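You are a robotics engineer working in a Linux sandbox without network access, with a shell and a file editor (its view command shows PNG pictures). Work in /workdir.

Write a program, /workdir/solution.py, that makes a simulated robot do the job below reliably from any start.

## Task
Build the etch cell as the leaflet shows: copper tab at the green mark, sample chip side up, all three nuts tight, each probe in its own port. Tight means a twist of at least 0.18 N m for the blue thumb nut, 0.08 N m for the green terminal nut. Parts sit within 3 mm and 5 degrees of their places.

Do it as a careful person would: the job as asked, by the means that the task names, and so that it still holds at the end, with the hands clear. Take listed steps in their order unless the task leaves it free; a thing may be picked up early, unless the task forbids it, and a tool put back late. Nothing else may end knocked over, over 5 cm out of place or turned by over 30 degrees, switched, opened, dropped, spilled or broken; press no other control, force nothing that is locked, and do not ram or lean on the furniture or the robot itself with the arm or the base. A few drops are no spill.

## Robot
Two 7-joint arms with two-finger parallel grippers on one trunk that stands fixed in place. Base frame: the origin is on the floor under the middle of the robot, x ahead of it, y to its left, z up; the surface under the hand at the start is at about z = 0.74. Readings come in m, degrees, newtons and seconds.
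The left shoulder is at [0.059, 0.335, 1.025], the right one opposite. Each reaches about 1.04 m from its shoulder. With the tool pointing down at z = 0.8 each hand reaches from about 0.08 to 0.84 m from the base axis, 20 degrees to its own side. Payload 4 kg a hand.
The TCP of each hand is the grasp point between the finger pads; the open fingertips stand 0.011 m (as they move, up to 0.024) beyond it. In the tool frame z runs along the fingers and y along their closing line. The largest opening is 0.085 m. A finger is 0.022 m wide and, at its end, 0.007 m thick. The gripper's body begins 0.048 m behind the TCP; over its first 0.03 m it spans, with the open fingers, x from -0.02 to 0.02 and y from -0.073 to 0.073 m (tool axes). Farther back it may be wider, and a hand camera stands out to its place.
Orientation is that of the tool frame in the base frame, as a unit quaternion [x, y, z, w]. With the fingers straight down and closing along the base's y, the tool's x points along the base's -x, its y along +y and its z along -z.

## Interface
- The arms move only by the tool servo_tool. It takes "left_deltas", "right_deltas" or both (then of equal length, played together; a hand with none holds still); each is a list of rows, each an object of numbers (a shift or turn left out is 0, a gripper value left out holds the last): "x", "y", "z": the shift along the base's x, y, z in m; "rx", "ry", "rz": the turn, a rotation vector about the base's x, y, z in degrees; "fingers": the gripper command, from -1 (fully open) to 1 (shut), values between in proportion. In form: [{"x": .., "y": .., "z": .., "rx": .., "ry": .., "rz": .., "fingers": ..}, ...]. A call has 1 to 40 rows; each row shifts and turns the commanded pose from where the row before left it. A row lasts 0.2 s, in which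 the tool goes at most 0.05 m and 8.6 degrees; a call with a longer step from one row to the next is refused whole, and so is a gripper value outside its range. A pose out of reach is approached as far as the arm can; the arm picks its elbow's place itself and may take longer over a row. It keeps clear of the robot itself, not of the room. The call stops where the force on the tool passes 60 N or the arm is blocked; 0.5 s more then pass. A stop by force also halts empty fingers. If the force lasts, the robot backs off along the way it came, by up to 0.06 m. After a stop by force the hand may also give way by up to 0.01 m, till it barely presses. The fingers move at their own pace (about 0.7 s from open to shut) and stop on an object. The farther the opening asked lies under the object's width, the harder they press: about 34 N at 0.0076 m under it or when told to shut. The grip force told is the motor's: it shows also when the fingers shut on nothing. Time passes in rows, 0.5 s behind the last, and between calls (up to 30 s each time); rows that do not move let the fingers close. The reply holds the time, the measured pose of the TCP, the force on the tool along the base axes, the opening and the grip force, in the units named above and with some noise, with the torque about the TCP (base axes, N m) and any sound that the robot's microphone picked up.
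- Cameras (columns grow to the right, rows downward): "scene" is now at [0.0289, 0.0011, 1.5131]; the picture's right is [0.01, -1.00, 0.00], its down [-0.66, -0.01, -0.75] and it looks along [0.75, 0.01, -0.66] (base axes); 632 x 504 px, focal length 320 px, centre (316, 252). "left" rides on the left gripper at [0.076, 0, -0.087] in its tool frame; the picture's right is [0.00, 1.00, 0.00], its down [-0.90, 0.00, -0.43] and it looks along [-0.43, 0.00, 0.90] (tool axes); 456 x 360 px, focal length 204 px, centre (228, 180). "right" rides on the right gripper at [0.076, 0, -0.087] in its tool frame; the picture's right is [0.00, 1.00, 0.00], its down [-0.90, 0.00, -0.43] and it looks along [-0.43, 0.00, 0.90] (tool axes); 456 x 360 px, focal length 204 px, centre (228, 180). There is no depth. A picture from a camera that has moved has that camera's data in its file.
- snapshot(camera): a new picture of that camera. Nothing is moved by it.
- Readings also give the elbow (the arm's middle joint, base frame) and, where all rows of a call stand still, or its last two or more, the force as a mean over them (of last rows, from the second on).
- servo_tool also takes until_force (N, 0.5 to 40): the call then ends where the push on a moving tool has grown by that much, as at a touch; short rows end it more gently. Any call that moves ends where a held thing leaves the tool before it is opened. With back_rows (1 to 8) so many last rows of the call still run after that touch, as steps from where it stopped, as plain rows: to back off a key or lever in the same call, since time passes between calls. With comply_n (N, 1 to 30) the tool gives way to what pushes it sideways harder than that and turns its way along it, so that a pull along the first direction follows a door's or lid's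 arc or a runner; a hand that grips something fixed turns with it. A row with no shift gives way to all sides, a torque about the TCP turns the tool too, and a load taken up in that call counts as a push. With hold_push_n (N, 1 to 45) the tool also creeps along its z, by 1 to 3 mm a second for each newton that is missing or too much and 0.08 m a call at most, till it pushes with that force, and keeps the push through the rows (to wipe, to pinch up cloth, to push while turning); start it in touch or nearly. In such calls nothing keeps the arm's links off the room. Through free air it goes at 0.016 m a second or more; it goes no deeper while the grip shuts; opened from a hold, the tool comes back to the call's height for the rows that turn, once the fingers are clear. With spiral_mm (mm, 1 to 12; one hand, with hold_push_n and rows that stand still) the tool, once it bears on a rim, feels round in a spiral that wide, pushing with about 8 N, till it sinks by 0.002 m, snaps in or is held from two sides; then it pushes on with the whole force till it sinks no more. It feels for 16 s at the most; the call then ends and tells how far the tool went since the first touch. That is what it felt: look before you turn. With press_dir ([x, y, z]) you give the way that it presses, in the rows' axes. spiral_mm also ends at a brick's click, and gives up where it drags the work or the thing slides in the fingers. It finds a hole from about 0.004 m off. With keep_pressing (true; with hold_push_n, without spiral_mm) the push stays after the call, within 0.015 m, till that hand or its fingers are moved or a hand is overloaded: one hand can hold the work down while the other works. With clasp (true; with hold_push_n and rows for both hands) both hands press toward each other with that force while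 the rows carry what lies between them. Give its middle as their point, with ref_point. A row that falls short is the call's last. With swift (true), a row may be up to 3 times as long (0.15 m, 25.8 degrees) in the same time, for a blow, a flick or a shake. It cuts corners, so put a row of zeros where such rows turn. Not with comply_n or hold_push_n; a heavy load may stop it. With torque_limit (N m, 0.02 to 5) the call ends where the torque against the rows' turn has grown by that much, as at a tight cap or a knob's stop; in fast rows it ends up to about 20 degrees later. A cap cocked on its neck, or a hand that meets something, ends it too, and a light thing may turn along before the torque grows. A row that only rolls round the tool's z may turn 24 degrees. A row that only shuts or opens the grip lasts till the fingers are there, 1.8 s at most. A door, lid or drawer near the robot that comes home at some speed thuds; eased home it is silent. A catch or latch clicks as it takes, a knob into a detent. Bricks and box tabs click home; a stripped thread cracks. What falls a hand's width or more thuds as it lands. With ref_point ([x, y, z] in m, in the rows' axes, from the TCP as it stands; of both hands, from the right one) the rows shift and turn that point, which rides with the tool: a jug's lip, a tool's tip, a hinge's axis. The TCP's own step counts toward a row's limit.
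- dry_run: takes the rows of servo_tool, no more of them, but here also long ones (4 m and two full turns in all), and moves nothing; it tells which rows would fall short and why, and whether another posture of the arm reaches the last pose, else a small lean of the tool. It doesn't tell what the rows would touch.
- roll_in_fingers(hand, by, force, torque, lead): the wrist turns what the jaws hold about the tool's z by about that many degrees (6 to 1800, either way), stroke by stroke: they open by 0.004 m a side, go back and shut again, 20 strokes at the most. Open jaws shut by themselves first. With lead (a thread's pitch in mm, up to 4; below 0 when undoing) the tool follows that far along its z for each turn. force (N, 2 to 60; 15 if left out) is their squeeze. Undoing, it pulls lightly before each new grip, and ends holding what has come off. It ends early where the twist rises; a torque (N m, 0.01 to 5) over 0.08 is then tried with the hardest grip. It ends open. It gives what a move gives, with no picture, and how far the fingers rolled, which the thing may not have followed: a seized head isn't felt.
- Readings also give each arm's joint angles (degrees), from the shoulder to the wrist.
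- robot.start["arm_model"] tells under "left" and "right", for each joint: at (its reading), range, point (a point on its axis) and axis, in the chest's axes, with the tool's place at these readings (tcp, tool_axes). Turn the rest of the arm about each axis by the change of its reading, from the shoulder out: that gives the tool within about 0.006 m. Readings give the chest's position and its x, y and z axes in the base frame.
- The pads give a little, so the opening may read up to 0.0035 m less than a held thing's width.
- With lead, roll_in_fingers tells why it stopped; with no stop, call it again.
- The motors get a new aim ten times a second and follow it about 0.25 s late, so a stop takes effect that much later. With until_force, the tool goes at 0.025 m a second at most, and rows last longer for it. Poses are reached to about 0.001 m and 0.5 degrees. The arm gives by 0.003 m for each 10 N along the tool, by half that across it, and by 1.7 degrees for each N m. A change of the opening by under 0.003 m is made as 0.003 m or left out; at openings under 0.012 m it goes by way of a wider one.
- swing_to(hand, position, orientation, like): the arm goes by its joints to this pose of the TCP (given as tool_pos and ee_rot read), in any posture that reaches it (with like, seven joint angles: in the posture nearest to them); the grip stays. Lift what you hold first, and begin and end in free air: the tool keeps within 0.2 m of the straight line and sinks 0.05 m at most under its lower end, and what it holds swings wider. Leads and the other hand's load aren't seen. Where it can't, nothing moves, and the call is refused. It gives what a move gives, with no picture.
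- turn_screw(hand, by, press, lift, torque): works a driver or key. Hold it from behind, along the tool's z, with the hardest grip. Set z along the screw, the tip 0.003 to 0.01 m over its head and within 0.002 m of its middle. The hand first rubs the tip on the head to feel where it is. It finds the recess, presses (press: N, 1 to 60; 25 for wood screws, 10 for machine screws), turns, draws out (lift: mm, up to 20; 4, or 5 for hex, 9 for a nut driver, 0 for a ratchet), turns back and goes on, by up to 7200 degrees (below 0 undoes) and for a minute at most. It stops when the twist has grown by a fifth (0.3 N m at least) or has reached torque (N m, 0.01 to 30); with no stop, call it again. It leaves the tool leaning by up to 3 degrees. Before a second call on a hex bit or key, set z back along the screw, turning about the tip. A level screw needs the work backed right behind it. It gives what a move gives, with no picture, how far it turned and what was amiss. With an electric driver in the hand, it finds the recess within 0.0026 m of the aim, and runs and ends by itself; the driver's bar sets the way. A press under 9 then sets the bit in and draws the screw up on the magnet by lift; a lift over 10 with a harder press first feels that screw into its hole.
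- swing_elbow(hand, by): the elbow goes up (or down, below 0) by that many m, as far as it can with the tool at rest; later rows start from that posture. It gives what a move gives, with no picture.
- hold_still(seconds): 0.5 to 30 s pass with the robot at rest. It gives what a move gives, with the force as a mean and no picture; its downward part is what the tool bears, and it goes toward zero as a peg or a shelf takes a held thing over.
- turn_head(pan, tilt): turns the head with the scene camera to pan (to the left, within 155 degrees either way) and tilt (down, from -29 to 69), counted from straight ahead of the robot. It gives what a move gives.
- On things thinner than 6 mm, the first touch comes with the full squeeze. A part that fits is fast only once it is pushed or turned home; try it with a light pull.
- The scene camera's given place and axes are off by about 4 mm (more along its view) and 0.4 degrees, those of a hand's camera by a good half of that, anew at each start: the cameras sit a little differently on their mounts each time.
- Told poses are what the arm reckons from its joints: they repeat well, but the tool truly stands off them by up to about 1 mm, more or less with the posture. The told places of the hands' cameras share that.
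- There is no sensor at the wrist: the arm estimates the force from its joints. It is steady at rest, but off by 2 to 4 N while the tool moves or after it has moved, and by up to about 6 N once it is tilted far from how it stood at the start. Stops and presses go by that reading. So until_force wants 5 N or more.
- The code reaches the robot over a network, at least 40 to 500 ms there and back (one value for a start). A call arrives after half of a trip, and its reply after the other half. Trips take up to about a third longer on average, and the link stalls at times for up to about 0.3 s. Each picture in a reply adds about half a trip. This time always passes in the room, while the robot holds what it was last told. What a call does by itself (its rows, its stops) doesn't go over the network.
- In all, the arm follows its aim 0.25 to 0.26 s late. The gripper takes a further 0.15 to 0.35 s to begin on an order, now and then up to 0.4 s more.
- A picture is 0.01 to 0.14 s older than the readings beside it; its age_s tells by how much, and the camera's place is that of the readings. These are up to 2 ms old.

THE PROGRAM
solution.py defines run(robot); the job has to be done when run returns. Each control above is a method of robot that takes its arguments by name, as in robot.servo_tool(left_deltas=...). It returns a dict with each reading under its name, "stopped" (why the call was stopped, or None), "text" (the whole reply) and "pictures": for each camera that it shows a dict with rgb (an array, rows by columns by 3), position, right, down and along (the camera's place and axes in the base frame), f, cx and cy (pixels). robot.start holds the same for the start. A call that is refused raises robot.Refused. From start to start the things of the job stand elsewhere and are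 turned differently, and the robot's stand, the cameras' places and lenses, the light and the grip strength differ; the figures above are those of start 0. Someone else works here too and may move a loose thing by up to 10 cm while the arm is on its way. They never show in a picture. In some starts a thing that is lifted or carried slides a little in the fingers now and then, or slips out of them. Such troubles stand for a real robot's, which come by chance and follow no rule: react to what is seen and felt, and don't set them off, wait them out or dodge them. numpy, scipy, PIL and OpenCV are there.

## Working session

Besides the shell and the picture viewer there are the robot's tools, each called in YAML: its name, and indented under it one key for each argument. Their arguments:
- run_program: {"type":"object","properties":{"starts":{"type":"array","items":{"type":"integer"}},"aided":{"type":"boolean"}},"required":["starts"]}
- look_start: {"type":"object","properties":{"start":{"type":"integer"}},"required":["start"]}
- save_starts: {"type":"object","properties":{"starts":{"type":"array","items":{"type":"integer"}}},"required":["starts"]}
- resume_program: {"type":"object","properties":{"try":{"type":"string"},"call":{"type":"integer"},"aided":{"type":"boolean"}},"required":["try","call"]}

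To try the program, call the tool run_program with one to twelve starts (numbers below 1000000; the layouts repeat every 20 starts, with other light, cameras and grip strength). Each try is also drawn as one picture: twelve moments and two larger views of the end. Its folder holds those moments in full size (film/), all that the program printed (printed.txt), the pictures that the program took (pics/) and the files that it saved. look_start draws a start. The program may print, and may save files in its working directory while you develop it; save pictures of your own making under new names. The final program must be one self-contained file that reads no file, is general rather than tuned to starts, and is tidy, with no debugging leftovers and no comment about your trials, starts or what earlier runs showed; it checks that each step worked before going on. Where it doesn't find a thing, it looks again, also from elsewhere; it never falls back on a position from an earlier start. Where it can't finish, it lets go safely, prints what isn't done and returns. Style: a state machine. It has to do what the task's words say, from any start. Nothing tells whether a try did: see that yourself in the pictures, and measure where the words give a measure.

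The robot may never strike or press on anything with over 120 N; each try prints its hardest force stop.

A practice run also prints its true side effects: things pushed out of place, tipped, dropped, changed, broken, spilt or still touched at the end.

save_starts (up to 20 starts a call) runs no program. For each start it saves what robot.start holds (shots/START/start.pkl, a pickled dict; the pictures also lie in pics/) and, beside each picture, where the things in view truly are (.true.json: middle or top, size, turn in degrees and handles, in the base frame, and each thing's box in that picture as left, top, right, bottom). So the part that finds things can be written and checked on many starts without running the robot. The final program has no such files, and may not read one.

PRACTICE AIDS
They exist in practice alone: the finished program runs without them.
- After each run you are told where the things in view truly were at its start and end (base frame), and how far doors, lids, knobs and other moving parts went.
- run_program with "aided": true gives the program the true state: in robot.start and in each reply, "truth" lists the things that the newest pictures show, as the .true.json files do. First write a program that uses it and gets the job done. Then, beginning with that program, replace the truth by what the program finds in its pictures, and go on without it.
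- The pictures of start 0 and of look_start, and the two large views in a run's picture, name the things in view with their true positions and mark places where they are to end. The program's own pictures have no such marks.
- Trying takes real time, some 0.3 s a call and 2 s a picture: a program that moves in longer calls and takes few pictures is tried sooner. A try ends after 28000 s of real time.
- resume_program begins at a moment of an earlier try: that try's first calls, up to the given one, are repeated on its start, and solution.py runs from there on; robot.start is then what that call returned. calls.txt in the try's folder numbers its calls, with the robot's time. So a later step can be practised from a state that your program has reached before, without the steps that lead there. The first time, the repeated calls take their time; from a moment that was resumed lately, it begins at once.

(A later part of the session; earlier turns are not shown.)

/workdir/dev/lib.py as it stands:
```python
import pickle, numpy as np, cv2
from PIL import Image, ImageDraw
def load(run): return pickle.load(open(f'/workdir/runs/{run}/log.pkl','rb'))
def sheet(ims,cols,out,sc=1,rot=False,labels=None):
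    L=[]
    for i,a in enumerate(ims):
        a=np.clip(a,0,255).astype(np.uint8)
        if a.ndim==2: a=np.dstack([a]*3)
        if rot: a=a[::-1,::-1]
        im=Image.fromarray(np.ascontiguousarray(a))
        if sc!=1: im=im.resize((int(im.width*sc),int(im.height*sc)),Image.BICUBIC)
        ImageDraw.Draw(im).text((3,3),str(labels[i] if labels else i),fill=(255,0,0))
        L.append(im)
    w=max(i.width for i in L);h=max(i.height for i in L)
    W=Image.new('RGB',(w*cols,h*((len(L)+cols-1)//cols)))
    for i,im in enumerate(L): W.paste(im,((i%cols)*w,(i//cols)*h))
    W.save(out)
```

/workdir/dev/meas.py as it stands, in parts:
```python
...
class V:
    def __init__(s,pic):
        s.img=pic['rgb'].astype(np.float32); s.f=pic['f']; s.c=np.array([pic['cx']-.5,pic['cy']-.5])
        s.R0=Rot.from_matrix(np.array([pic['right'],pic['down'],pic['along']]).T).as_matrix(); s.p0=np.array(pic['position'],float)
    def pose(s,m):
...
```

View /workdir/pics/m.png

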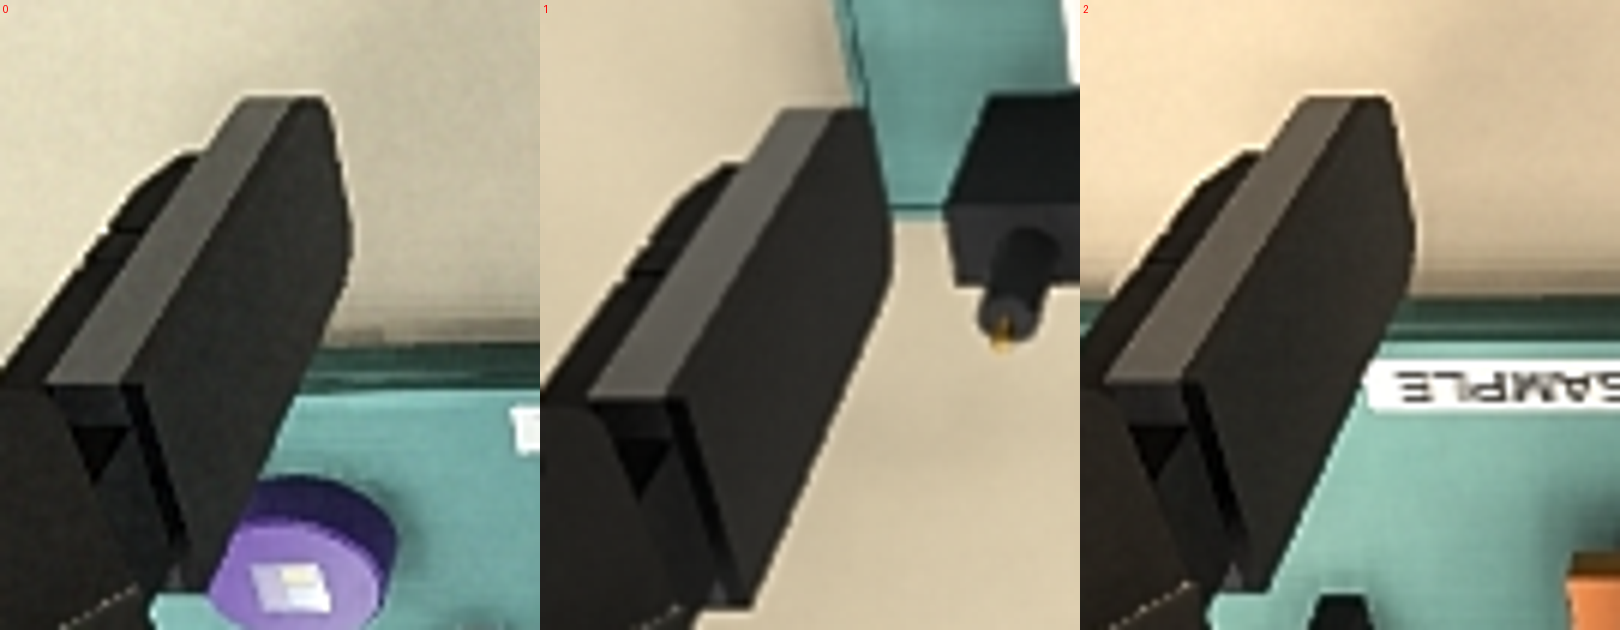

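```bash
cd /workdir; mkdir -p src
cd dev; python3 - <<'E'
from meas import *
D=[];A=[]
for run in('004_start2','004_start7'):
    for l in load(run):
        if l['cam']=='scene': continue
        v=V(l['pic']); R=Rot.from_quat(l['r'][l['cam']+'_ee_rot']); M=R.inv().as_matrix()@v.R0
        A.append(np.degrees(np.arctan2(-M[0,2],M[2,2])))
        a=np.radians(25.5); C=np.array([[0,1,0],[-np.cos(a),0,-np.sin(a)],[-np.sin(a),0,np.cos(a)]]).T
        D.append((v.R0@C.T).T@(v.p0-l['r'][l['cam']+'_tool_pos'])*1e3)
print(np.mean(A),np.std(A),np.median(D,0),np.std(D,0))
E
cd ..; cat > src/a_model.py <<'E'
"""Builds the etch cell that the leaflet shows, with two arms and their hand cameras.

Lengths are in millimetres and angles in degrees; poses are 4 x 4 matrices in the base frame.
A part's own frame lies in the middle of its underside, with x along its length and z up.
"""
from dataclasses import dataclass, field
from enum import Enum, auto
from functools import lru_cache
from itertools import product

import cv2
import numpy as np
from numpy.linalg import inv, norm
from scipy.spatial.transform import Rotation


# ---------------------------------------------------------------------------------------------
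# Poses
# ---------------------------------------------------------------------------------------------

UP = np.array([0.0, 0.0, 1.0])


def frame(shift=(0, 0, 0), turn=(0, 0, 0)):
    """The pose with this origin and rotation vector."""
    pose = np.eye(4)
    pose[:3, :3] = cv2.Rodrigues(np.radians(np.asarray(turn, float)))[0]
    pose[:3, 3] = shift
    return pose


def level(position, yaw=0.0):
    return frame(position, (0, 0, yaw))


def shifted(pose, by):
    return frame(by) @ pose


def raised(pose, by):
    return shifted(pose, by * UP)


def at_height(pose, z):
    return raised(pose, z - pose[2, 3])


def turned(pose, turn, about):
    """The pose turned by a rotation vector of the base frame about a point."""
    return frame(about, turn) @ shifted(pose, -np.asarray(about, float))


def carry(pose, points):
    return np.asarray(points, float) @ pose[:3, :3].T + pose[:3, 3]


def turn_between(start, end):
    return Rotation.from_matrix(end[:3, :3] @ start[:3, :3].T).as_rotvec(degrees=True)


def turn_onto(start, end):
    """The smallest rotation vector that takes one direction into another."""
    axis = np.cross(start, end)
    if norm(axis) < 1e-9:
        return np.array([0.0 if np.dot(start, end) > 0 else 180.0, 0.0, 0.0])
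    return axis / norm(axis) * np.degrees(np.arctan2(norm(axis), np.dot(start, end)))


def bearing(vector):
    return np.degrees(np.arctan2(vector[1], vector[0]))


def heading(angle):
    return np.array([np.cos(np.radians(angle)), np.sin(np.radians(angle)), 0.0])


def yaw_of(pose):
    return bearing(pose[:3, 0])


def tilt_of(pose):
    return np.degrees(np.arccos(np.clip(pose[2, 2], -1, 1)))


def apart(first, second):
    """The distance of two poses in the table's plane."""
    return norm(first[:2, 3] - second[:2, 3])


def circle(radius, z, count=24):
    angles = np.linspace(0, 2 * np.pi, count, endpoint=False)
    return np.c_[radius * np.cos(angles), radius * np.sin(angles), np.full(count, z)]


# ---------------------------------------------------------------------------------------------
# The kit
# ---------------------------------------------------------------------------------------------

@dataclass(frozen=True)
class Colour:
    """A range of hue (degrees), saturation and value, with soft borders."""
    hue: tuple = (0, 360)
    saturation: tuple = (-1, 2)
    value: tuple = (-1, 2)

    def match(self, hsv):
        def within(x, limits, soft):
            return np.clip(0.5 + np.minimum(x - limits[0], limits[1] - x) / soft, 0, 1)

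        match = within(hsv[..., 1], self.saturation, 0.06) * within(hsv[..., 2], self.value, 0.08)
        half = (self.hue[1] - self.hue[0]) / 2
        if half < 180:
            off = (hsv[..., 0] - self.hue[0] - half + 180) % 360 - 180
            match = match * within(off, (-half, half), 6)
        return match


@dataclass(frozen=True)
class Box:
    length: float
    width: float
    bottom: float
    top: float
    x: float = 0.0
    y: float = 0.0

    def corners(self):
        return np.array([(self.x + i * self.length / 2, self.y + j * self.width / 2, z)
                         for z in (self.bottom, self.top) for i, j in ((-1, -1), (1, -1), (1, 1), (-1, 1))])

    def outline(self):
        return Outline([tuple(c[:2]) for c in self.corners()[[0, 1, 2, 3, 0]]], self.top, self.top - self.bottom)


@dataclass(frozen=True, eq=False)
class Outline:
    """The edge of a top face, with the face to its left and a wall of some depth under it."""
    path: list
    z: float
    depth: float


@dataclass(frozen=True, eq=False)
class Slab:
    """A part made of boxes, known by the edges of its top faces. The fingers take it by boxes[0]."""
    name: str
    colour: Colour
    boxes: tuple
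    outlines: tuple
    holes: tuple = ()           # x, radius, z and depth of each
    turns: tuple = (0, 180)     # the yaws at which it looks the same

    @property
    def width(self):
        return self.boxes[0].width

    @property
    def height(self):
        return max(box.top for box in self.boxes)


@dataclass(frozen=True, eq=False)
class Round:
    """A turned part, known by the silhouette of its coloured cylinder, which the fingers take."""
    name: str
    colour: Colour
    width: float
    low: float                  # where the coloured cylinder begins and ends
    high: float
    height: float
    stem: float = 0.0           # the diameter of what lies under it
    turns: tuple = tuple(range(0, 360, 15))

    @property
    def middle(self):
        return (self.low + self.high) / 2

    @property
    def boxes(self):
        return (Box(self.width, self.width, self.low, self.high), Box(self.stem, self.stem, 0, self.height))

    def rims(self):
        return np.vstack([circle(self.width / 2, self.low), circle(self.width / 2, self.high)])

    def hull(self):
        return np.vstack([self.rims(), circle(self.stem / 2, 0, 12)])


TABLE_Z = 740.0
STUD_X, STUD_TOP = 86.0, 78.0               # in the base's frame
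TERMINAL_Y, TERMINAL_TOP = -58.0, 19.0      # in the copper plate's frame
TRAY_FLOOR = 8.0


def plate(name, colour, width, thickness, window):
    box = Box(196, width, 0, thickness)
    holes = tuple((x, r, thickness, thickness) for x, r in ((-STUD_X, 4.7), (STUD_X, 4.7), (0, window)))
    return Slab(name, colour, (box,), (box.outline(),), holes)


def tray(name, fittings):
    rims = [Box(4, 300, 0, 11, x=s * 118) for s in (-1, 1)] + [Box(240, 4, 0, 11, y=s * 148) for s in (-1, 1)]
    return Slab(name, Colour((155, 192), (0.15, 0.7), (0.2, 2)), (Box(240, 300, 0, TRAY_FLOOR), *rims, *fittings),
                (Box(240, 300, 0, 11).outline(),))


def probe(name, colour):
    return Round(name, colour, 14, 44, 68, 75, stem=6)


BASE = Slab("base", Colour((185, 240), (0.08, 0.45), (0.15, 0.68)),
            (Box(230, 150, 0, 20), Box(8, 8, 20, STUD_TOP, x=-STUD_X), Box(8, 8, 20, STUD_TOP, x=STUD_X)),
            (Box(230, 150, 0, 20).outline(),))
COPPER = Slab("copper plate", Colour((5, 40), (0.36, 2), (0.2, 2)),
              (Box(196, 36, 0, 5), Box(24, 48, 0, 5, y=-42), Box(6, 6, 5, TERMINAL_TOP, y=TERMINAL_Y)),
              (Outline([(-98, -18), (-12, -18), (-12, -66), (12, -66), (12, -18), (98, -18), (98, 18), (-98, 18),
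                        (-98, -18)], 5, 5),),
              ((-STUD_X, 4.7, 5, 5), (STUD_X, 4.7, 5, 5)), turns=(0,))
BEIGE = plate("beige sample plate", Colour((30, 62), (0.16, 0.5), (0.4, 2)), 48, 10, 15.7)
SEAL = plate("black seal plate", Colour(saturation=(-1, 0.33), value=(-1, 0.40)), 44, 5, 10)
BODY = Slab("white cell body", Colour(saturation=(-1, 0.15), value=(0.55, 2)),
            (Box(100, 52, 12, 55), Box(196, 52, 0, 12)),
            (Box(100, 52, 12, 55).outline(),
             Outline([(-44.5, -20), (-44.5, 20), (44.5, 20), (44.5, -20), (-44.5, -20)], 55, 43),
             Outline([(50, -26), (98, -26), (98, 26), (50, 26)], 12, 12),
             Outline([(-50, 26), (-98, 26), (-98, -26), (-50, -26)], 12, 12)),
            ((-STUD_X, 4.6, 12, 12), (STUD_X, 4.6, 12, 12)))
PORTS_X = (-34.5, -11.5, 11.5, 34.5)
LID = Slab("grey lid", Colour((170, 290), (-1, 0.24), (0.4, 0.95)),
           (Box(100, 52, 6, 16), Box(87, 39, 0, 6)), (Box(100, 52, 6, 16).outline(),),
           tuple((x, 3.4, 16, 16) for x in PORTS_X))
RACK = Box(170, 26, TRAY_FLOOR, 54, y=122)
RACK_X = (-66, -22, 22, 66)
PLATE_TRAY = tray("plate tray", [Box(8, 230, TRAY_FLOOR, 16, x=s * 54, y=25) for s in (-1, 1)])
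CELL_TRAY = tray("cell tray", [RACK])

GREEN = Colour((100, 153), (0.3, 2), (0.12, 2))
BLUE = Colour((207, 236), (0.36, 2), (0.2, 2))
CHIP = Round("purple chip sample", Colour((240, 300), (0.16, 2), (0.12, 2)), 30, 0, 10, 10)
RING = Round("orange ring", Colour((5, 35), (0.36, 2), (0.25, 2)), 22, 0, 5, 5)
THUMB_NUT = Round("blue thumb nut", BLUE, 27, 5, 16, 16, stem=17)
TERMINAL_NUT = Round("green terminal nut", GREEN, 22, 5, 16, 16, stem=14)
NUTS = (THUMB_NUT, TERMINAL_NUT)
RED_PROBE = probe("red probe", Colour((340, 372), (0.4, 2), (0.2, 2)))
BLUE_PROBE = probe("blue probe", BLUE)
BLACK_PROBE = probe("black probe", Colour(saturation=(-1, 0.35), value=(-1, 0.42)))
YELLOW_PROBE = probe("yellow probe", Colour((40, 66), (0.48, 2), (0.3, 2)))
PROBES = (RED_PROBE, BLUE_PROBE, BLACK_PROBE, YELLOW_PROBE)     # from left to right, seen from the green mark


@dataclass(eq=False)
class Thing:
    kind: object
    pose: np.ndarray = None     # None while its place isn't known
    seated: bool = False


@dataclass(frozen=True)
class Step:
    """One line of the leaflet: a kind of part and its seat in the base's frame."""
    kind: object
    seat: tuple
    entry: float                # how high over its seat the part first meets what guides it
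    twist: float = 0.0          # N m, for nuts


STEPS = (
    Step(COPPER, (0, 0, 20), STUD_TOP - 20),
    Step(BEIGE, (0, 0, 25), STUD_TOP - 25),
    Step(CHIP, (0, 0, 25), 10),
    Step(SEAL, (0, 0, 35), STUD_TOP - 35),
    Step(BODY, (0, 0, 40), STUD_TOP - 40),
    Step(RING, (-STUD_X, 0, 52), STUD_TOP - 52),
    Step(RING, (STUD_X, 0, 52), STUD_TOP - 52),
    Step(THUMB_NUT, (-STUD_X, 0, 57), STUD_TOP - 57, twist=0.18),
    Step(THUMB_NUT, (STUD_X, 0, 57), STUD_TOP - 57, twist=0.18),
    Step(TERMINAL_NUT, (0, TERMINAL_Y, 25), TERMINAL_TOP - 5, twist=0.08),
    Step(LID, (0, 0, 89), 6),
    *(Step(kind, (x, 0, 61), 44) for kind, x in zip(PROBES, PORTS_X)),
)


# ---------------------------------------------------------------------------------------------
# The hand
# ---------------------------------------------------------------------------------------------

WIDEST = 85.0
PAD_HALF = 11.0
DOWN = frame(turn=(0, 180, 0))
CAMERA_IN_TOOL = frame((76, 0, -87), (0, -25.5, 0)) @ level((0, 0, 0), 90)


def tool_pose(position, yaw, tilt=0.0):
    """Fingers down, turned about the vertical, then tilted about the closing line (camera side up)."""
    return level(position, yaw) @ DOWN @ frame(turn=(0, tilt, 0))


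def fingertip(opening):
    """How far the fingertips stand beyond the TCP; their links swing on an arc."""
    return np.sqrt(57.5 ** 2 - (opening / 2 - 5.5) ** 2) - 33.6


def finger_solids(opening):
    """Convex pieces of the fingers and their links, as (half width, profile in y and z)."""
    y, z = opening / 2, fingertip(opening)
    return [(PAD_HALF, [(y, z), (y + 7, z), (y + 8, z - 38), (y, z - 38)]),
            (8.0, [(y + 7, z - 4), (y + 12, z - 14), (y + 15, z - 40), (y + 7, z - 40)]),
            (19.5, [(y + 1, z - 42), (y + 9, z - 38), (y + 16, z - 46), (24, -85), (5, -78)]),
            (14.0, [(y + 12, z - 42), (y + 32, z - 48), (72, -85), (30, -100), (y + 12, z - 55)])]


def gripper_hulls(opening):
    """The corner points of each convex piece of the gripper that its camera can see."""
    hulls = [np.array([(x, side * y, z) for x in (-half, half) for y, z in profile])
             for half, profile in finger_solids(opening) for side in (-1, 1)]
    return hulls + [np.array(list(product((-20, 18), (-30, 30), (-52, -80))), float)]


@lru_cache(maxsize=None)
def hand_points(opening):
    """Points on the outside of the fingers, the palm, the camera and the wrist."""
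    points = []
    for spacing, (half, profile) in zip((3.5, 8, 6, 8), finger_solids(opening)):
        xs = np.linspace(-half, half, int(2 * half / spacing) + 2)
        for start, end in zip(profile, profile[1:] + profile[:1]):
            count = int(norm(np.subtract(end, start)) / (1.6 * spacing)) + 2
            for y, z in np.linspace(start, end, count)[:-1]:
                points += [(x, side * y, z) for x in xs for side in (-1, 1)]
    points += product(np.linspace(-20, 20, 7), np.linspace(-30, 30, 9), (-48,))
    points += product(np.linspace(45, 85, 5), np.linspace(-45, 45, 7), (-150,))
    camera = carry(CAMERA_IN_TOOL, list(product((-17, 0, 17), (-17, 0, 17), (-30, -15, 0))))
    wrist = [circle(radius, z, 20) for radius, z in ((36, -75), (40, -100), (47, -140), (47, -200), (50, -300))]
    return np.vstack([points, camera, *wrist])
E
cat > src/b_vision.py <<'E'


# ---------------------------------------------------------------------------------------------
# Pictures
# ---------------------------------------------------------------------------------------------

def to_hsv(rgb):
    return cv2.cvtColor(np.float32(rgb).reshape(-1, 1, 3) / 255, cv2.COLOR_RGB2HSV).reshape(rgb.shape)


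def sample(image, pixels):
    """The image at an array of pixel positions with two leading axes; zero outside of it."""
    return cv2.remap(image, np.float32(pixels), None, cv2.INTER_LINEAR)


class View:
    """A picture with its camera. A hand camera shares `mount`, the error of its told place, with its arm."""

    def __init__(self, picture, mount=None, opening=None):
        self.rgb = cv2.GaussianBlur(np.float32(picture["rgb"]), (0, 0), 0.6)
        self.focal = picture["f"]
        self.centre = np.array([picture["cx"], picture["cy"]]) - 0.5
        axes = np.array([picture["right"], picture["down"], picture["along"]]).T
        self.told = frame(1000 * np.array(picture["position"]), Rotation.from_matrix(axes).as_rotvec(degrees=True))
        self.tool = self.told @ inv(CAMERA_IN_TOOL)
        self.mount = np.zeros(6) if mount is None else mount
        self.on_hand = opening is not None
        self.free = np.zeros(self.rgb.shape[:2], np.float32)
        self.free[2:-2, 2:-2] = 1
        if self.on_hand:
            for hull in gripper_hulls(opening):
                corners = cv2.convexHull(np.int32(np.round(self.project(carry(self.tool, hull)))))
                cv2.fillConvexPoly(self.free, corners, 0)
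            self.free = cv2.erode(self.free, np.ones((3, 3), np.uint8))

    def camera(self, mount=None):
        mount = self.mount if mount is None else mount
        return self.told @ frame(mount[:3], mount[3:])

    @property
    def eye(self):
        return self.camera()[:3, 3]

    def project(self, points, mount=None):
        local = carry(inv(self.camera(mount)), points)
        return local[..., :2] / np.maximum(local[..., 2:], 1.0) * self.focal + self.centre

    def on_plane(self, pixel, z):
        ray = self.camera()[:3, :3] @ np.append((pixel - self.centre) / self.focal, 1)
        return self.eye + ray * (z - self.eye[2]) / min(ray[2], -1e-6)

    def scale(self, point):
        """Pixels per millimetre at a point."""
        return self.focal / max(carry(inv(self.camera()), point)[2], 1.0)

    def shows(self, pixels):
        return sample(self.free, pixels[None])[0] > 0.99

    def colours(self, points):
        """The HSV colours at those of the points that are in view."""
        pixels = self.project(points)
        seen = self.shows(pixels)
        return to_hsv(sample(self.rgb, pixels[None])[0])[seen]

    def trace(self, pixels, normals, span, colour=None):
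        """Finds an edge along each outward normal: its offset, and whether there is a clear one."""
        steps = np.arange(-span - 2.5, span + 1.01, 0.5)
        along = normals[:, ::-1] * (1, -1)
        lines = pixels[:, None] + steps[:, None] * normals[:, None]
        profile = sum(sample(self.rgb, lines + k * along[:, None]) for k in (-1, 0, 1)) / 3
        slope = norm(profile[:, 4:] - profile[:, 2:-2], axis=2)
        offsets = steps[3:-1]
        before, peak, after = slope[:, :-2], slope[:, 1:-1], slope[:, 2:]
        merit = np.sqrt(peak) * (peak >= before) * (peak > after) * np.exp(-0.5 * (offsets[1:-1] / span) ** 2)
        if colour is not None:
            inside = colour.match(to_hsv(profile[:, :-6]))
            merit *= 0.35 + 0.65 * inside
        rows, best = np.arange(len(pixels)), merit.argmax(axis=1)
        before, peak, after = before[rows, best], peak[rows, best], after[rows, best]
        offset = offsets[1:-1][best] + 0.25 * np.clip((after - before) / np.maximum(2 * peak - before - after, 1e-3), -1, 1)
        return offset, (merit[rows, best] > 0) & (peak > 5)


def solve(residuals, start, centre, sigma, rounds=3):
    """Robust least squares on residuals in units of their noise, with a normal prior on the unknowns."""
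    x = np.array(start, float)
    free = np.flatnonzero(sigma)
    for _ in range(rounds):
        r = residuals(x)
        jacobian = np.array([(residuals(x + 0.01 * np.eye(len(x))[i]) - r) / 0.01 for i in free]).T
        weighted = jacobian.T / (1 + (r / 1.5) ** 2)
        prior = np.asarray(sigma, float)[free] ** -2
        x[free] -= np.linalg.solve(weighted @ jacobian + np.diag(prior), weighted @ r + prior * (x - centre)[free])
    return x


@dataclass
class Fit:
    pose: np.ndarray
    quality: float


# ---------------------------------------------------------------------------------------------
# Finding slabs by their edges
# ---------------------------------------------------------------------------------------------

@lru_cache(maxsize=None)
def edge_samples(kind):
    """Points on the slab's edges, their outward normals and the depth of the wall under each."""
    points, normals, depths = [], [], []
    for outline in kind.outlines:
        for start, end in zip(np.array(outline.path[:-1], float), np.array(outline.path[1:], float)):
            length = norm(end - start)
            way = (end - start) / length
            for s in np.linspace(2.5, length - 2.5, int(length / (3 if length < 60 else 5))):
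                points.append((*(start + s * way), outline.z))
                normals.append((way[1], -way[0], 0))
                depths.append(outline.depth)
    for x, radius, z, depth in kind.holes:
        ring = circle(1, 0, 12)
        points += list(ring * radius + (x, 0, z))
        normals += list(-ring)
        depths += [depth] * len(ring)
    return np.array(points), np.array(normals), np.array(depths, float)


def hidden(eye, points, thing, margin):
    """Whether the thing's boxes, grown by a margin, stand between the eye and each point."""
    to_local = inv(thing.pose)
    start = carry(to_local, points)
    way = carry(to_local, eye) - start
    way[np.abs(way) < 1e-6] = 1e-6
    result = np.zeros(len(points), bool)
    for box in thing.kind.boxes:
        corners = box.corners()
        times = (np.array([corners[0] - margin, corners[6] + margin])[:, None] - start) / way
        result |= np.maximum(times.min(axis=0).max(axis=1), 0) < np.minimum(times.max(axis=0).min(axis=1), 1)
    return result


def image_normals(view, points, outward, along):
    pixels = view.project(points)
    tangent = view.project(points + 0.5 * along) - pixels
    normals = tangent[:, ::-1] * (1, -1) / np.maximum(norm(tangent, axis=1, keepdims=True), 1e-9)
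    sign = np.sign(np.sum(normals * (view.project(points + 0.5 * outward) - pixels), axis=1))
    return pixels, normals * sign[:, None]


@dataclass
class Edges:
    """Model points, and the picture's edges that were matched to them."""
    view: View
    points: np.ndarray
    pixels: np.ndarray
    normals: np.ndarray
    noise: np.ndarray
    sought: int

    def misses(self, pose, mount=None):
        return np.sum((self.view.project(carry(pose, self.points), mount) - self.pixels) * self.normals, axis=1)


def slab_edges(kind, pose, view, span, others=()):
    local, normals, depths = edge_samples(kind)
    points, outward = carry(pose, local), normals @ pose[:3, :3].T
    pixels, across = image_normals(view, points, outward, np.cross(pose[:3, 2], outward))
    seen = view.shows(pixels) & view.shows(pixels + 2 * across) & view.shows(pixels - 2 * across)
    seen &= ~hidden(view.eye, points, Thing(kind, pose), -0.3)
    for other in others:
        seen &= ~hidden(view.eye, points, other, 2.0)
    offset, clear = view.trace(pixels, across, span, kind.colour)
    # A wall that shows beside an edge brings a second edge, so such points count less.
    wall = np.sum((view.project(points - depths[:, None] * pose[:3, 2]) - pixels) * across, axis=1)
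    noise = 0.12 * span + 0.3 * np.clip(wall, 0, 2.5)
    use = seen & clear
    return Edges(view, local[use], (pixels + offset[:, None] * across)[use], across[use], noise[use], int(seen.sum()))


def face_points(kind):
    """Points on the slab's top faces, a little inside their edges."""
    points, normals, _ = edge_samples(kind)
    return points - 3 * normals


def face_match(kind, pose, views, others=()):
    """The share of the slab's top that has its colour."""
    colours = []
    for view in views:
        points = carry(pose, face_points(kind))
        seen = ~hidden(view.eye, points, Thing(kind, pose), -0.3)
        for other in others:
            seen &= ~hidden(view.eye, points, other, 1.0)
        if seen.any():
            colours.append(view.colours(points[seen]))
    colours = np.vstack(colours) if colours else np.zeros((0, 3))
    if len(colours) < 10:
        return 0.0
    return float(surface_match(kind, colours).mean())


def surface_match(kind, hsv):
    match = kind.colour.match(hsv)
    if kind is COPPER:      # glare bleaches the bare metal
        match = np.maximum(match, 0.6 * Colour(value=(0.93, 2)).match(hsv))
    return match


def fit_slab(kind, guess, views, sigma, spans=(7, 5, 3, 2, 2), others=()):
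    """Fits the pose to the edges. sigma tells how well the guess is known, in the slab's own axes."""
    x = np.zeros(6)
    for span in spans:
        found = [slab_edges(kind, guess @ frame(x[:3], x[3:]), view, span, others) for view in views]
        if sum(len(edges.points) for edges in found) < 20:
            return Fit(guess, 0.0)
        x = solve(lambda v: np.concatenate([e.misses(guess @ frame(v[:3], v[3:])) / e.noise for e in found]),
                  x, np.zeros(6), sigma)
    pose = guess @ frame(x[:3], x[3:])
    close = sum(np.sum(np.abs(edges.misses(pose)) < 0.7 + edges.noise) for edges in found)
    share = close / sum(edges.sought for edges in found)
    return Fit(pose, share * min(1.0, face_match(kind, pose, views, others) / 0.5))


WORKSPACE = ((270, -700), (870, 700))


def slab_candidates(kind, view, z, count=4):
    """Rough poses of a slab whose underside is near z, by matching its outline in a top view."""
    cell = 4.0 if max(kind.boxes[0].length, kind.width) > 200 or not view.on_hand else 2.5
    outline = kind.outlines[0]
    xs, ys = (np.arange(low - 100, high + 100, cell) for low, high in zip(*WORKSPACE))
    grid = np.dstack([*np.meshgrid(xs, ys), np.full((len(ys), len(xs)), z + outline.z)])
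    pixels = view.project(grid)
    top = sample(view.rgb, pixels)
    valid = cv2.erode(np.float32(sample(view.free, pixels) > 0.99), np.ones((3, 3), np.uint8))
    match = np.float32(surface_match(kind, to_hsv(top)))
    slope_x, slope_y = (cv2.Sobel(top, cv2.CV_32F, *order, scale=cell / 20) for order in ((1, 0), (0, 1)))
    local, normals, _ = edge_samples(kind)
    on_outline = (local[:, 2] == outline.z) & (np.abs(normals).max(axis=1) == 1)
    local, normals = local[on_outline], normals[on_outline]
    inside = local - (4 if kind is BODY else 8) * normals * (0.75 if kind is BODY else 1)
    half = int(np.abs(local[:, :2]).max() * 1.45 / cell) + 2

    def mean_over(image, points, yaw):
        kernel = np.zeros((2 * half + 1,) * 2, np.float32)
        cells = np.int32(np.round(carry(level((0, 0, 0), yaw), points)[:, :2] / cell)) + half
        np.add.at(kernel, (cells[:, 1], cells[:, 0]), 1 / len(points))
        seen, total = (cv2.filter2D(a, -1, kernel, borderType=cv2.BORDER_CONSTANT) for a in (valid, image * valid))
        return total / np.maximum(seen, 0.6)

    best, best_yaw = np.zeros(valid.shape), np.zeros(valid.shape)
    for yaw in np.arange(0, 360 // len(kind.turns), 4):
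        score = mean_over(match, inside, yaw)
        for axis in (0, 1):
            way = heading(yaw + 90 * axis)
            across = norm(slope_x * way[0] + slope_y * way[1], axis=2)
            along = norm(slope_y * way[0] - slope_x * way[1], axis=2)
            edge = np.float32(np.clip((across - along) / 18, 0, 1))
            score = score * mean_over(cv2.dilate(edge, np.ones((2, 2), np.uint8)),
                                      local[np.abs(normals[:, axis]) == 1], yaw).clip(0) ** (0.4, 0.8)[axis]
        best_yaw[score > best] = yaw
        best = np.maximum(best, score)
    poses = []
    while len(poses) < count and best.max() > 0.25:
        row, column = np.unravel_index(best.argmax(), best.shape)
        poses.append(level((xs[column], ys[row], z), best_yaw[row, column]))
        cv2.circle(best, (int(column), int(row)), int(20 / cell), 0, -1)
    return poses


def in_workspace(point):
    return bool(np.all(point[:2] > WORKSPACE[0]) and np.all(point[:2] < WORKSPACE[1]))


# ---------------------------------------------------------------------------------------------
# Finding round parts by their silhouettes
# ---------------------------------------------------------------------------------------------

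WAYS = circle(1, 0, 24)[:, :2]


@dataclass
class Silhouette:
    """How far a patch of colour reaches in each of the WAYS in which its edge is seen."""
    view: View
    middle: np.ndarray
    area: float
    ways: np.ndarray
    extents: np.ndarray

    def misses(self, points):
        return (self.view.project(points) @ self.ways.T).max(axis=0) - self.extents


def patches(view, colour):
    """The silhouettes of all patches of a colour."""
    zoom = 2
    big = cv2.resize(view.rgb, None, fx=zoom, fy=zoom, interpolation=cv2.INTER_LINEAR)
    mask = cv2.morphologyEx(np.uint8(colour.match(to_hsv(big)) > 0.5), cv2.MORPH_OPEN, np.ones((3, 3), np.uint8))
    result = []
    for contour in cv2.findContours(mask, cv2.RETR_EXTERNAL, cv2.CHAIN_APPROX_NONE)[0]:
        area = cv2.contourArea(cv2.convexHull(contour)) / zoom ** 2
        if area < 8:
            continue
        border = (contour[:, 0] + 0.5) / zoom - 0.5
        reach = border @ WAYS.T
        outermost = (reach > reach.max(axis=0) - 0.4).T
        tips = outermost @ border / outermost.sum(axis=1, keepdims=True)
        offset, clear = view.trace(tips, WAYS, 2, colour)
        use = clear & view.shows(tips + 2 * WAYS)
        middle = (border.min(axis=0) + border.max(axis=0)) / 2
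        result.append(Silhouette(view, middle, area, WAYS[use], (np.sum(tips * WAYS, axis=1) + offset)[use]))
    return result


def patch_at(kind, view, point, within):
    """The patch of the part's colour and size that lies nearest to a point, if any."""
    scale, pixel = view.scale(point), view.project(point)
    full = (kind.width * scale) ** 2
    fitting = [patch for patch in patches(view, kind.colour)
               if 0.15 < patch.area / full < 3.2 and norm(patch.middle - pixel) < within * scale and len(patch.ways) > 5]
    return min(fitting, key=lambda patch: norm(patch.middle - pixel), default=None)


def fit_round(kind, guess, silhouettes, sigma):
    """Fits the pose to the silhouettes. It turns about the middle of the coloured cylinder."""
    centred, rims = guess @ frame((0, 0, kind.middle)), kind.rims() - kind.middle * UP

    def misses(v):
        points = carry(centred @ frame(v[:3], v[3:6]), rims)
        return np.concatenate([silhouette.misses(points) + v[6] for silhouette in silhouettes])

    x = np.zeros(7)     # the last unknown is how much blur widens or narrows the patches
    for noise in (6, 2, 0.7, 0.35):
        x = solve(lambda v: misses(v) / noise, x, np.zeros(7), (*sigma, 0.08))
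    pose = centred @ frame(x[:3], x[3:6]) @ frame((0, 0, -kind.middle))
    return Fit(pose, float(np.mean(np.exp(-0.5 * (misses(x) / 0.7) ** 2))))


def knob_face_match(kind, pose, views):
    """How much of the face that the pose takes for the knob's top is coloured, in the views that show it."""
    points = carry(pose, circle(kind.stem / 2 - 1, kind.high))
    matches = [kind.colour.match(view.colours(points)) for view in views
               if np.dot(pose[:3, 2], view.eye - points[0]) > 0.2 * norm(view.eye - points[0])]
    return float(np.concatenate(matches).mean()) if sum(map(len, matches)) else None


def upturned(kind, pose):
    """The pose with the coloured cylinder in the same place, but the other way round."""
    return pose @ frame((0, 0, 2 * kind.middle), (180, 0, 0))


def fit_any_way_up(kind, point, silhouettes):
    """Fits a round part that may stand, lean or lie on its side."""
    axes = [(0, 0, 0)] + [90 * heading(angle) for angle in range(0, 180, 30)]
    fits = [fit_round(kind, frame(point, axis) @ frame((0, 0, -kind.middle)), silhouettes, (20, 20, 20, 30, 30, 0))
            for axis in axes]
    fit = max(fits, key=lambda f: f.quality)
    other = upturned(kind, fit.pose)
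    if kind in NUTS:
        views = [silhouette.view for silhouette in silhouettes]
        this, that = (knob_face_match(kind, pose, views) for pose in (fit.pose, other))
        flip = (0.6 if this is None else this) < (0.6 if that is None else that)
    else:
        flip = tilt_of(fit.pose) > 90
    return Fit(other if flip else fit.pose, fit.quality)


# ---------------------------------------------------------------------------------------------
# Calibrating a hand camera
# ---------------------------------------------------------------------------------------------

def pad_edges(view, span):
    """The outlines of the wide open finger pads, matched in the picture."""
    samples = []
    for side in (-1, 1):
        y, z = side * WIDEST / 2, 10.05
        samples += [((-10.2, y, z - back), (0, -side, 0), (0, 0, 1)) for back in np.linspace(5, 20, 5)]
        samples += [((x, y, z), (0, -side, 0), (1, 0, 0)) for x in np.linspace(-7, 7, 5)]
        samples += [((9.3, y + side * out, z), (1, 0, 0), (0, 1, 0)) for out in (2, 3, 4, 5)]
    local, outward, along = np.array(samples, float).transpose(1, 0, 2)
    axes = view.tool[:3, :3].T
    pixels, across = image_normals(view, carry(view.tool, local), outward @ axes, along @ axes)
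    offset, clear = view.trace(pixels, across, span, Colour(value=(-1, 0.4)))
    found = pixels + offset[:, None] * across
    use = clear & (sample(view.rgb, (found + 3 * across)[None])[0].max(axis=1) > 100)
    return Edges(view, local[use], found[use], across[use], np.full(use.sum(), 0.15 * span), len(local))


def calibrate(views, base):
    """Finds the views' mount error from the finger pads and from the base seen from several sides."""
    mount = views[0].mount
    x = np.zeros(6)
    for span in (9, 6, 4, 3, 2, 2):
        pads = [pad_edges(view, span) for view in views]
        pose = base @ level(x[:3], x[5])
        edges = [slab_edges(BASE, pose, view, span) for view in views]

        def residuals(v):
            moved = base @ level(v[:3], v[5])
            return np.concatenate([e.misses(moved, v[6:]) / e.noise for e in edges]
                                  + [e.misses(e.view.tool, v[6:]) / e.noise for e in pads])

        result = solve(residuals, np.append(x, mount), np.zeros(12), (20, 20, 3, 0, 0, 5, 3, 3, 3, 0.3, 0.3, 0.3), 4)
        x, mount[:] = result[:6], result[6:]
    pose = base @ level(x[:3], x[5])
    close = sum(np.sum(np.abs(e.misses(pose)) < 0.7 + e.noise) for e in edges)
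    return Fit(pose, close / max(sum(e.sought for e in edges), 1))
E
cat > dev/core.py <<'E'
import os,glob
os.environ['OMP_NUM_THREADS']='1'
exec(compile(''.join(open(f).read() for f in sorted(glob.glob('/workdir/src/*.py'))),'/workdir/dev/cell_all.py','exec'))
open('/workdir/dev/cell_all.py','w').write(''.join(open(f).read() for f in sorted(glob.glob('/workdir/src/*.py'))))
import pickle,json,time
from lib import sheet,load
np.set_printoptions(precision=2,suppress=True,linewidth=200)
def overlay(view,items,sc=2):
    im=cv2.resize(view.rgb,None,fx=sc,fy=sc,interpolation=cv2.INTER_CUBIC).clip(0,255).astype(np.uint8).copy()
    for kind,pose in items:
        if pose is None: continue
        P=edge_samples(kind)[0] if isinstance(kind,Slab) else kind.hull()
        for u in (view.project(carry(pose,P))+.5)*sc-.5:
            if 0<=u[0]<im.shape[1]-1 and 0<=u[1]<im.shape[0]-1: im[int(round(u[1])),int(round(u[0]))]=(255,0,255)
    return im
def ps(T): return 'None' if T is None else '[%.1f %.1f %.1f yaw %.1f tilt %.1f]'%(*T[:3,3],yaw_of(T),tilt_of(T))
E
cat > dev/t1.py <<'E'
from core import *
NAMES={'etch cell base':(BASE,740),'copper contact plate':(COPPER,756),'beige sample plate':(BEIGE,756),'black seal plate':(SEAL,756),'white cell body':(BODY,748),'grey cell lid':(LID,748)}
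print(CAMERA_IN_TOOL)
for run in('004_start2','004_start7'):
    L=load(run); m=np.zeros(6)
    vs=[View(l['pic'],m,85) for l in L]
    t=[t for t in L[-1]['truth'] if t['name']=='etch cell base'][0]
    t0=time.time(); f=calibrate([vs[i] for i in (14,15,16,17)],level((t['centre'][0]*1e3+4,t['centre'][1]*1e3-3,740),t['yaw']+1)); print(run,m,ps(f.pose),f.quality,time.time()-t0)
    for i in (0,4,5,28,38,43):
        v=vs[i] if i<43 else View(L[i]['pic'])
        if i==28: m[:]=0
        for n,(k,z) in list(NAMES.items())+[('t',(PLATE_TRAY,740))]:
            if i<28 and k in(BODY,LID) or 28<=i<43 and k in(COPPER,BEIGE,SEAL): continue
            t0=time.time(); C=slab_candidates(k,v,z); t1=time.time()
            F=[fit_slab(k,c,[v],(10,10,4,2,3,5)) for c in C]
            print(i,k.name,'%.1fs %.1fs'%(t1-t0,time.time()-t1),' '.join('%s q%.2f'%(ps(f.pose),f.quality) for f in F[:2]),['%.2f'%f.quality for f in F[2:]])
    break
E
cd dev; python3 t1.py
```

```text
25.53022497909685 0.08112381782548111 [ 75.8090197    0.19703467 -87.04193468] [0.67145812 0.57677756 0.46094435]
[[  0.    -0.9   -0.43  76.  ]
 [  1.     0.     0.     0.  ]
 [  0.    -0.43   0.9  -87.  ]
 [  0.     0.     0.     1.  ]]
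004_start2 [ 0.73  0.58 -1.01 -0.02  0.26  0.04] [675.9 -35.5 739.7 yaw -85.0 tilt 0.0] 0.985663082437276 0.12265324592590332
0 base 1.8s 0.0s  []
0 copper plate 7.6s 0.0s [587.2 269.5 755.9 yaw -89.9 tilt 1.3] q1.00 [588.1 292.2 750.1 yaw -90.8 tilt 7.6] q0.51 ['0.52']
0 beige sample plate 3.9s 0.1s [664.2 269.8 755.8 yaw 90.1 tilt 0.3] q1.00 [660.7 289.0 763.5 yaw 90.2 tilt 3.9] q0.63 ['0.50', '0.62']
0 black seal plate 3.8s 0.0s [742.0 269.9 755.2 yaw 90.2 tilt 2.5] q0.98 [739.5 287.0 758.0 yaw 89.4 tilt 4.9] q0.66 ['0.67', '0.52']
0 plate tray 1.4s 0.1s [577.3 269.8 731.9 yaw 90.1 tilt 0.4] q0.96 [634.8 269.4 732.1 yaw 90.1 tilt 0.4] q0.98 ['0.96', '0.98']
4 base 1.7s 0.0s [682.9 608.8 734.3 yaw 91.1 tilt 4.8] q0.66 []
4 copper plate 7.2s 0.0s [587.3 269.4 754.6 yaw -89.9 tilt 0.4] q1.00 [589.6 252.9 762.8 yaw -90.4 tilt 4.2] q0.63 ['0.65', '0.50']
4 beige sample plate 3.6s 0.0s [664.5 269.4 755.4 yaw 90.2 tilt 0.5] q1.00 [663.3 247.5 760.6 yaw 90.4 tilt 6.3] q0.66 ['0.57', '0.42']
4 black seal plate 3.6s 0.0s [741.9 269.4 756.0 yaw 89.9 tilt 3.0] q0.99 [740.9 286.0 758.1 yaw 88.6 tilt 4.2] q0.70 ['0.63', '0.53']
4 plate tray 1.4s 0.1s [632.3 271.9 733.7 yaw 90.1 tilt 0.4] q0.95 [660.2 240.2 737.2 yaw -0.1 tilt 0.2] q0.58 ['0.74', '0.66']
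5 base 1.7s 0.0s  []
5 copper plate 7.4s 0.0s [587.5 269.7 755.1 yaw -90.0 tilt 0.6] q1.00 [587.1 252.9 754.0 yaw -90.3 tilt 1.6] q0.54 ['0.29', '0.54']
5 beige sample plate 3.7s 0.0s [664.7 269.7 755.1 yaw 90.1 tilt 0.1] q1.00 [663.4 248.8 759.1 yaw 90.2 tilt 7.1] q0.63 ['0.46', '0.56']
5 black seal plate 4.2s 0.0s [742.7 269.8 755.0 yaw 90.3 tilt 0.3] q0.97 [742.5 250.8 755.7 yaw 89.9 tilt 0.9] q0.71 ['0.58', '0.65']
5 plate tray 1.6s 0.1s [632.7 272.3 734.7 yaw 90.1 tilt 0.3] q1.00 [754.7 267.5 726.4 yaw 90.6 tilt 7.4] q0.63 ['0.84', '0.80']
28 base 1.8s 0.0s [679.5 -29.7 737.4 yaw 95.1 tilt 0.2] q0.98 [683.1 -69.9 739.3 yaw 91.2 tilt 5.1] q0.84 ['0.81', '0.34']
28 white cell body 5.0s 0.1s [686.5 -291.4 747.3 yaw 89.7 tilt 0.6] q1.00 [908.0 -188.7 744.8 yaw 89.7 tilt 7.2] q0.39 ['0.58', '0.37']
28 grey lid 4.9s 0.0s [597.3 -228.9 746.0 yaw 89.9 tilt 2.2] q1.00 [725.5 -95.8 752.3 yaw 96.0 tilt 1.8] q0.34 ['0.60', '0.61']
28 plate tray 1.4s 0.1s [516.0 -290.4 730.4 yaw 89.8 tilt 0.7] q0.78 [601.6 -291.5 731.1 yaw 89.8 tilt 0.8] q0.84 ['0.94', '0.69']
38 base 1.6s 0.0s  []
38 white cell body 4.6s 0.0s [689.7 -294.2 747.1 yaw 89.8 tilt 0.2] q0.98 [689.6 -313.5 745.1 yaw 90.3 tilt 3.5] q0.62 ['0.54', '0.50']
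38 grey lid 4.8s 0.0s [600.1 -231.9 746.8 yaw 89.8 tilt 0.6] q1.00 [599.2 -254.2 744.4 yaw 89.4 tilt 2.2] q0.65 ['0.52', '0.62']
38 plate tray 1.4s 0.1s [627.6 -266.9 748.7 yaw 2.2 tilt 7.7] q0.68 [651.1 -296.5 739.5 yaw 90.6 tilt 3.9] q0.61 ['0.72', '0.48']
43 base 1.7s 0.0s [670.3 -32.8 743.5 yaw 95.7 tilt 0.9] q0.39 [670.3 -32.8 743.5 yaw 95.7 tilt 0.9] q0.39 ['0.39', '0.39']
43 copper plate 3.4s 0.1s [575.8 269.7 763.7 yaw -89.9 tilt 0.4] q0.99 [575.1 269.4 764.5 yaw -90.1 tilt 0.7] q0.99 ['0.98', '1.00']
43 beige sample plate 1.7s 0.0s [656.3 271.8 760.0 yaw 91.0 tilt 0.9] q1.00 [674.9 120.7 763.8 yaw 0.0 tilt 1.7] q0.56 ['1.00', '0.68']
43 black seal plate 1.7s 0.0s [731.1 270.5 764.1 yaw 89.2 tilt 10.4] q0.93 [821.8 -620.4 755.8 yaw 124.0 tilt 1.5] q0.65 ['0.61', '0.62']
43 white cell body 1.3s 0.0s [677.9 -290.9 756.4 yaw 91.3 tilt 0.8] q1.00 [773.7 733.2 748.1 yaw 59.0 tilt 1.3] q0.72 ['0.75', '0.71']
43 grey lid 1.3s 0.0s [592.4 -231.6 750.4 yaw 90.2 tilt 1.4] q1.00 [596.6 -214.9 746.0 yaw 95.5 tilt 7.2] q0.84 ['0.61', '0.49']
43 plate tray 1.4s 0.1s [615.6 267.6 748.9 yaw 90.3 tilt 0.3] q0.01 [638.4 -291.3 744.0 yaw 90.6 tilt 0.8] q0.33 ['0.46', '0.50']
```

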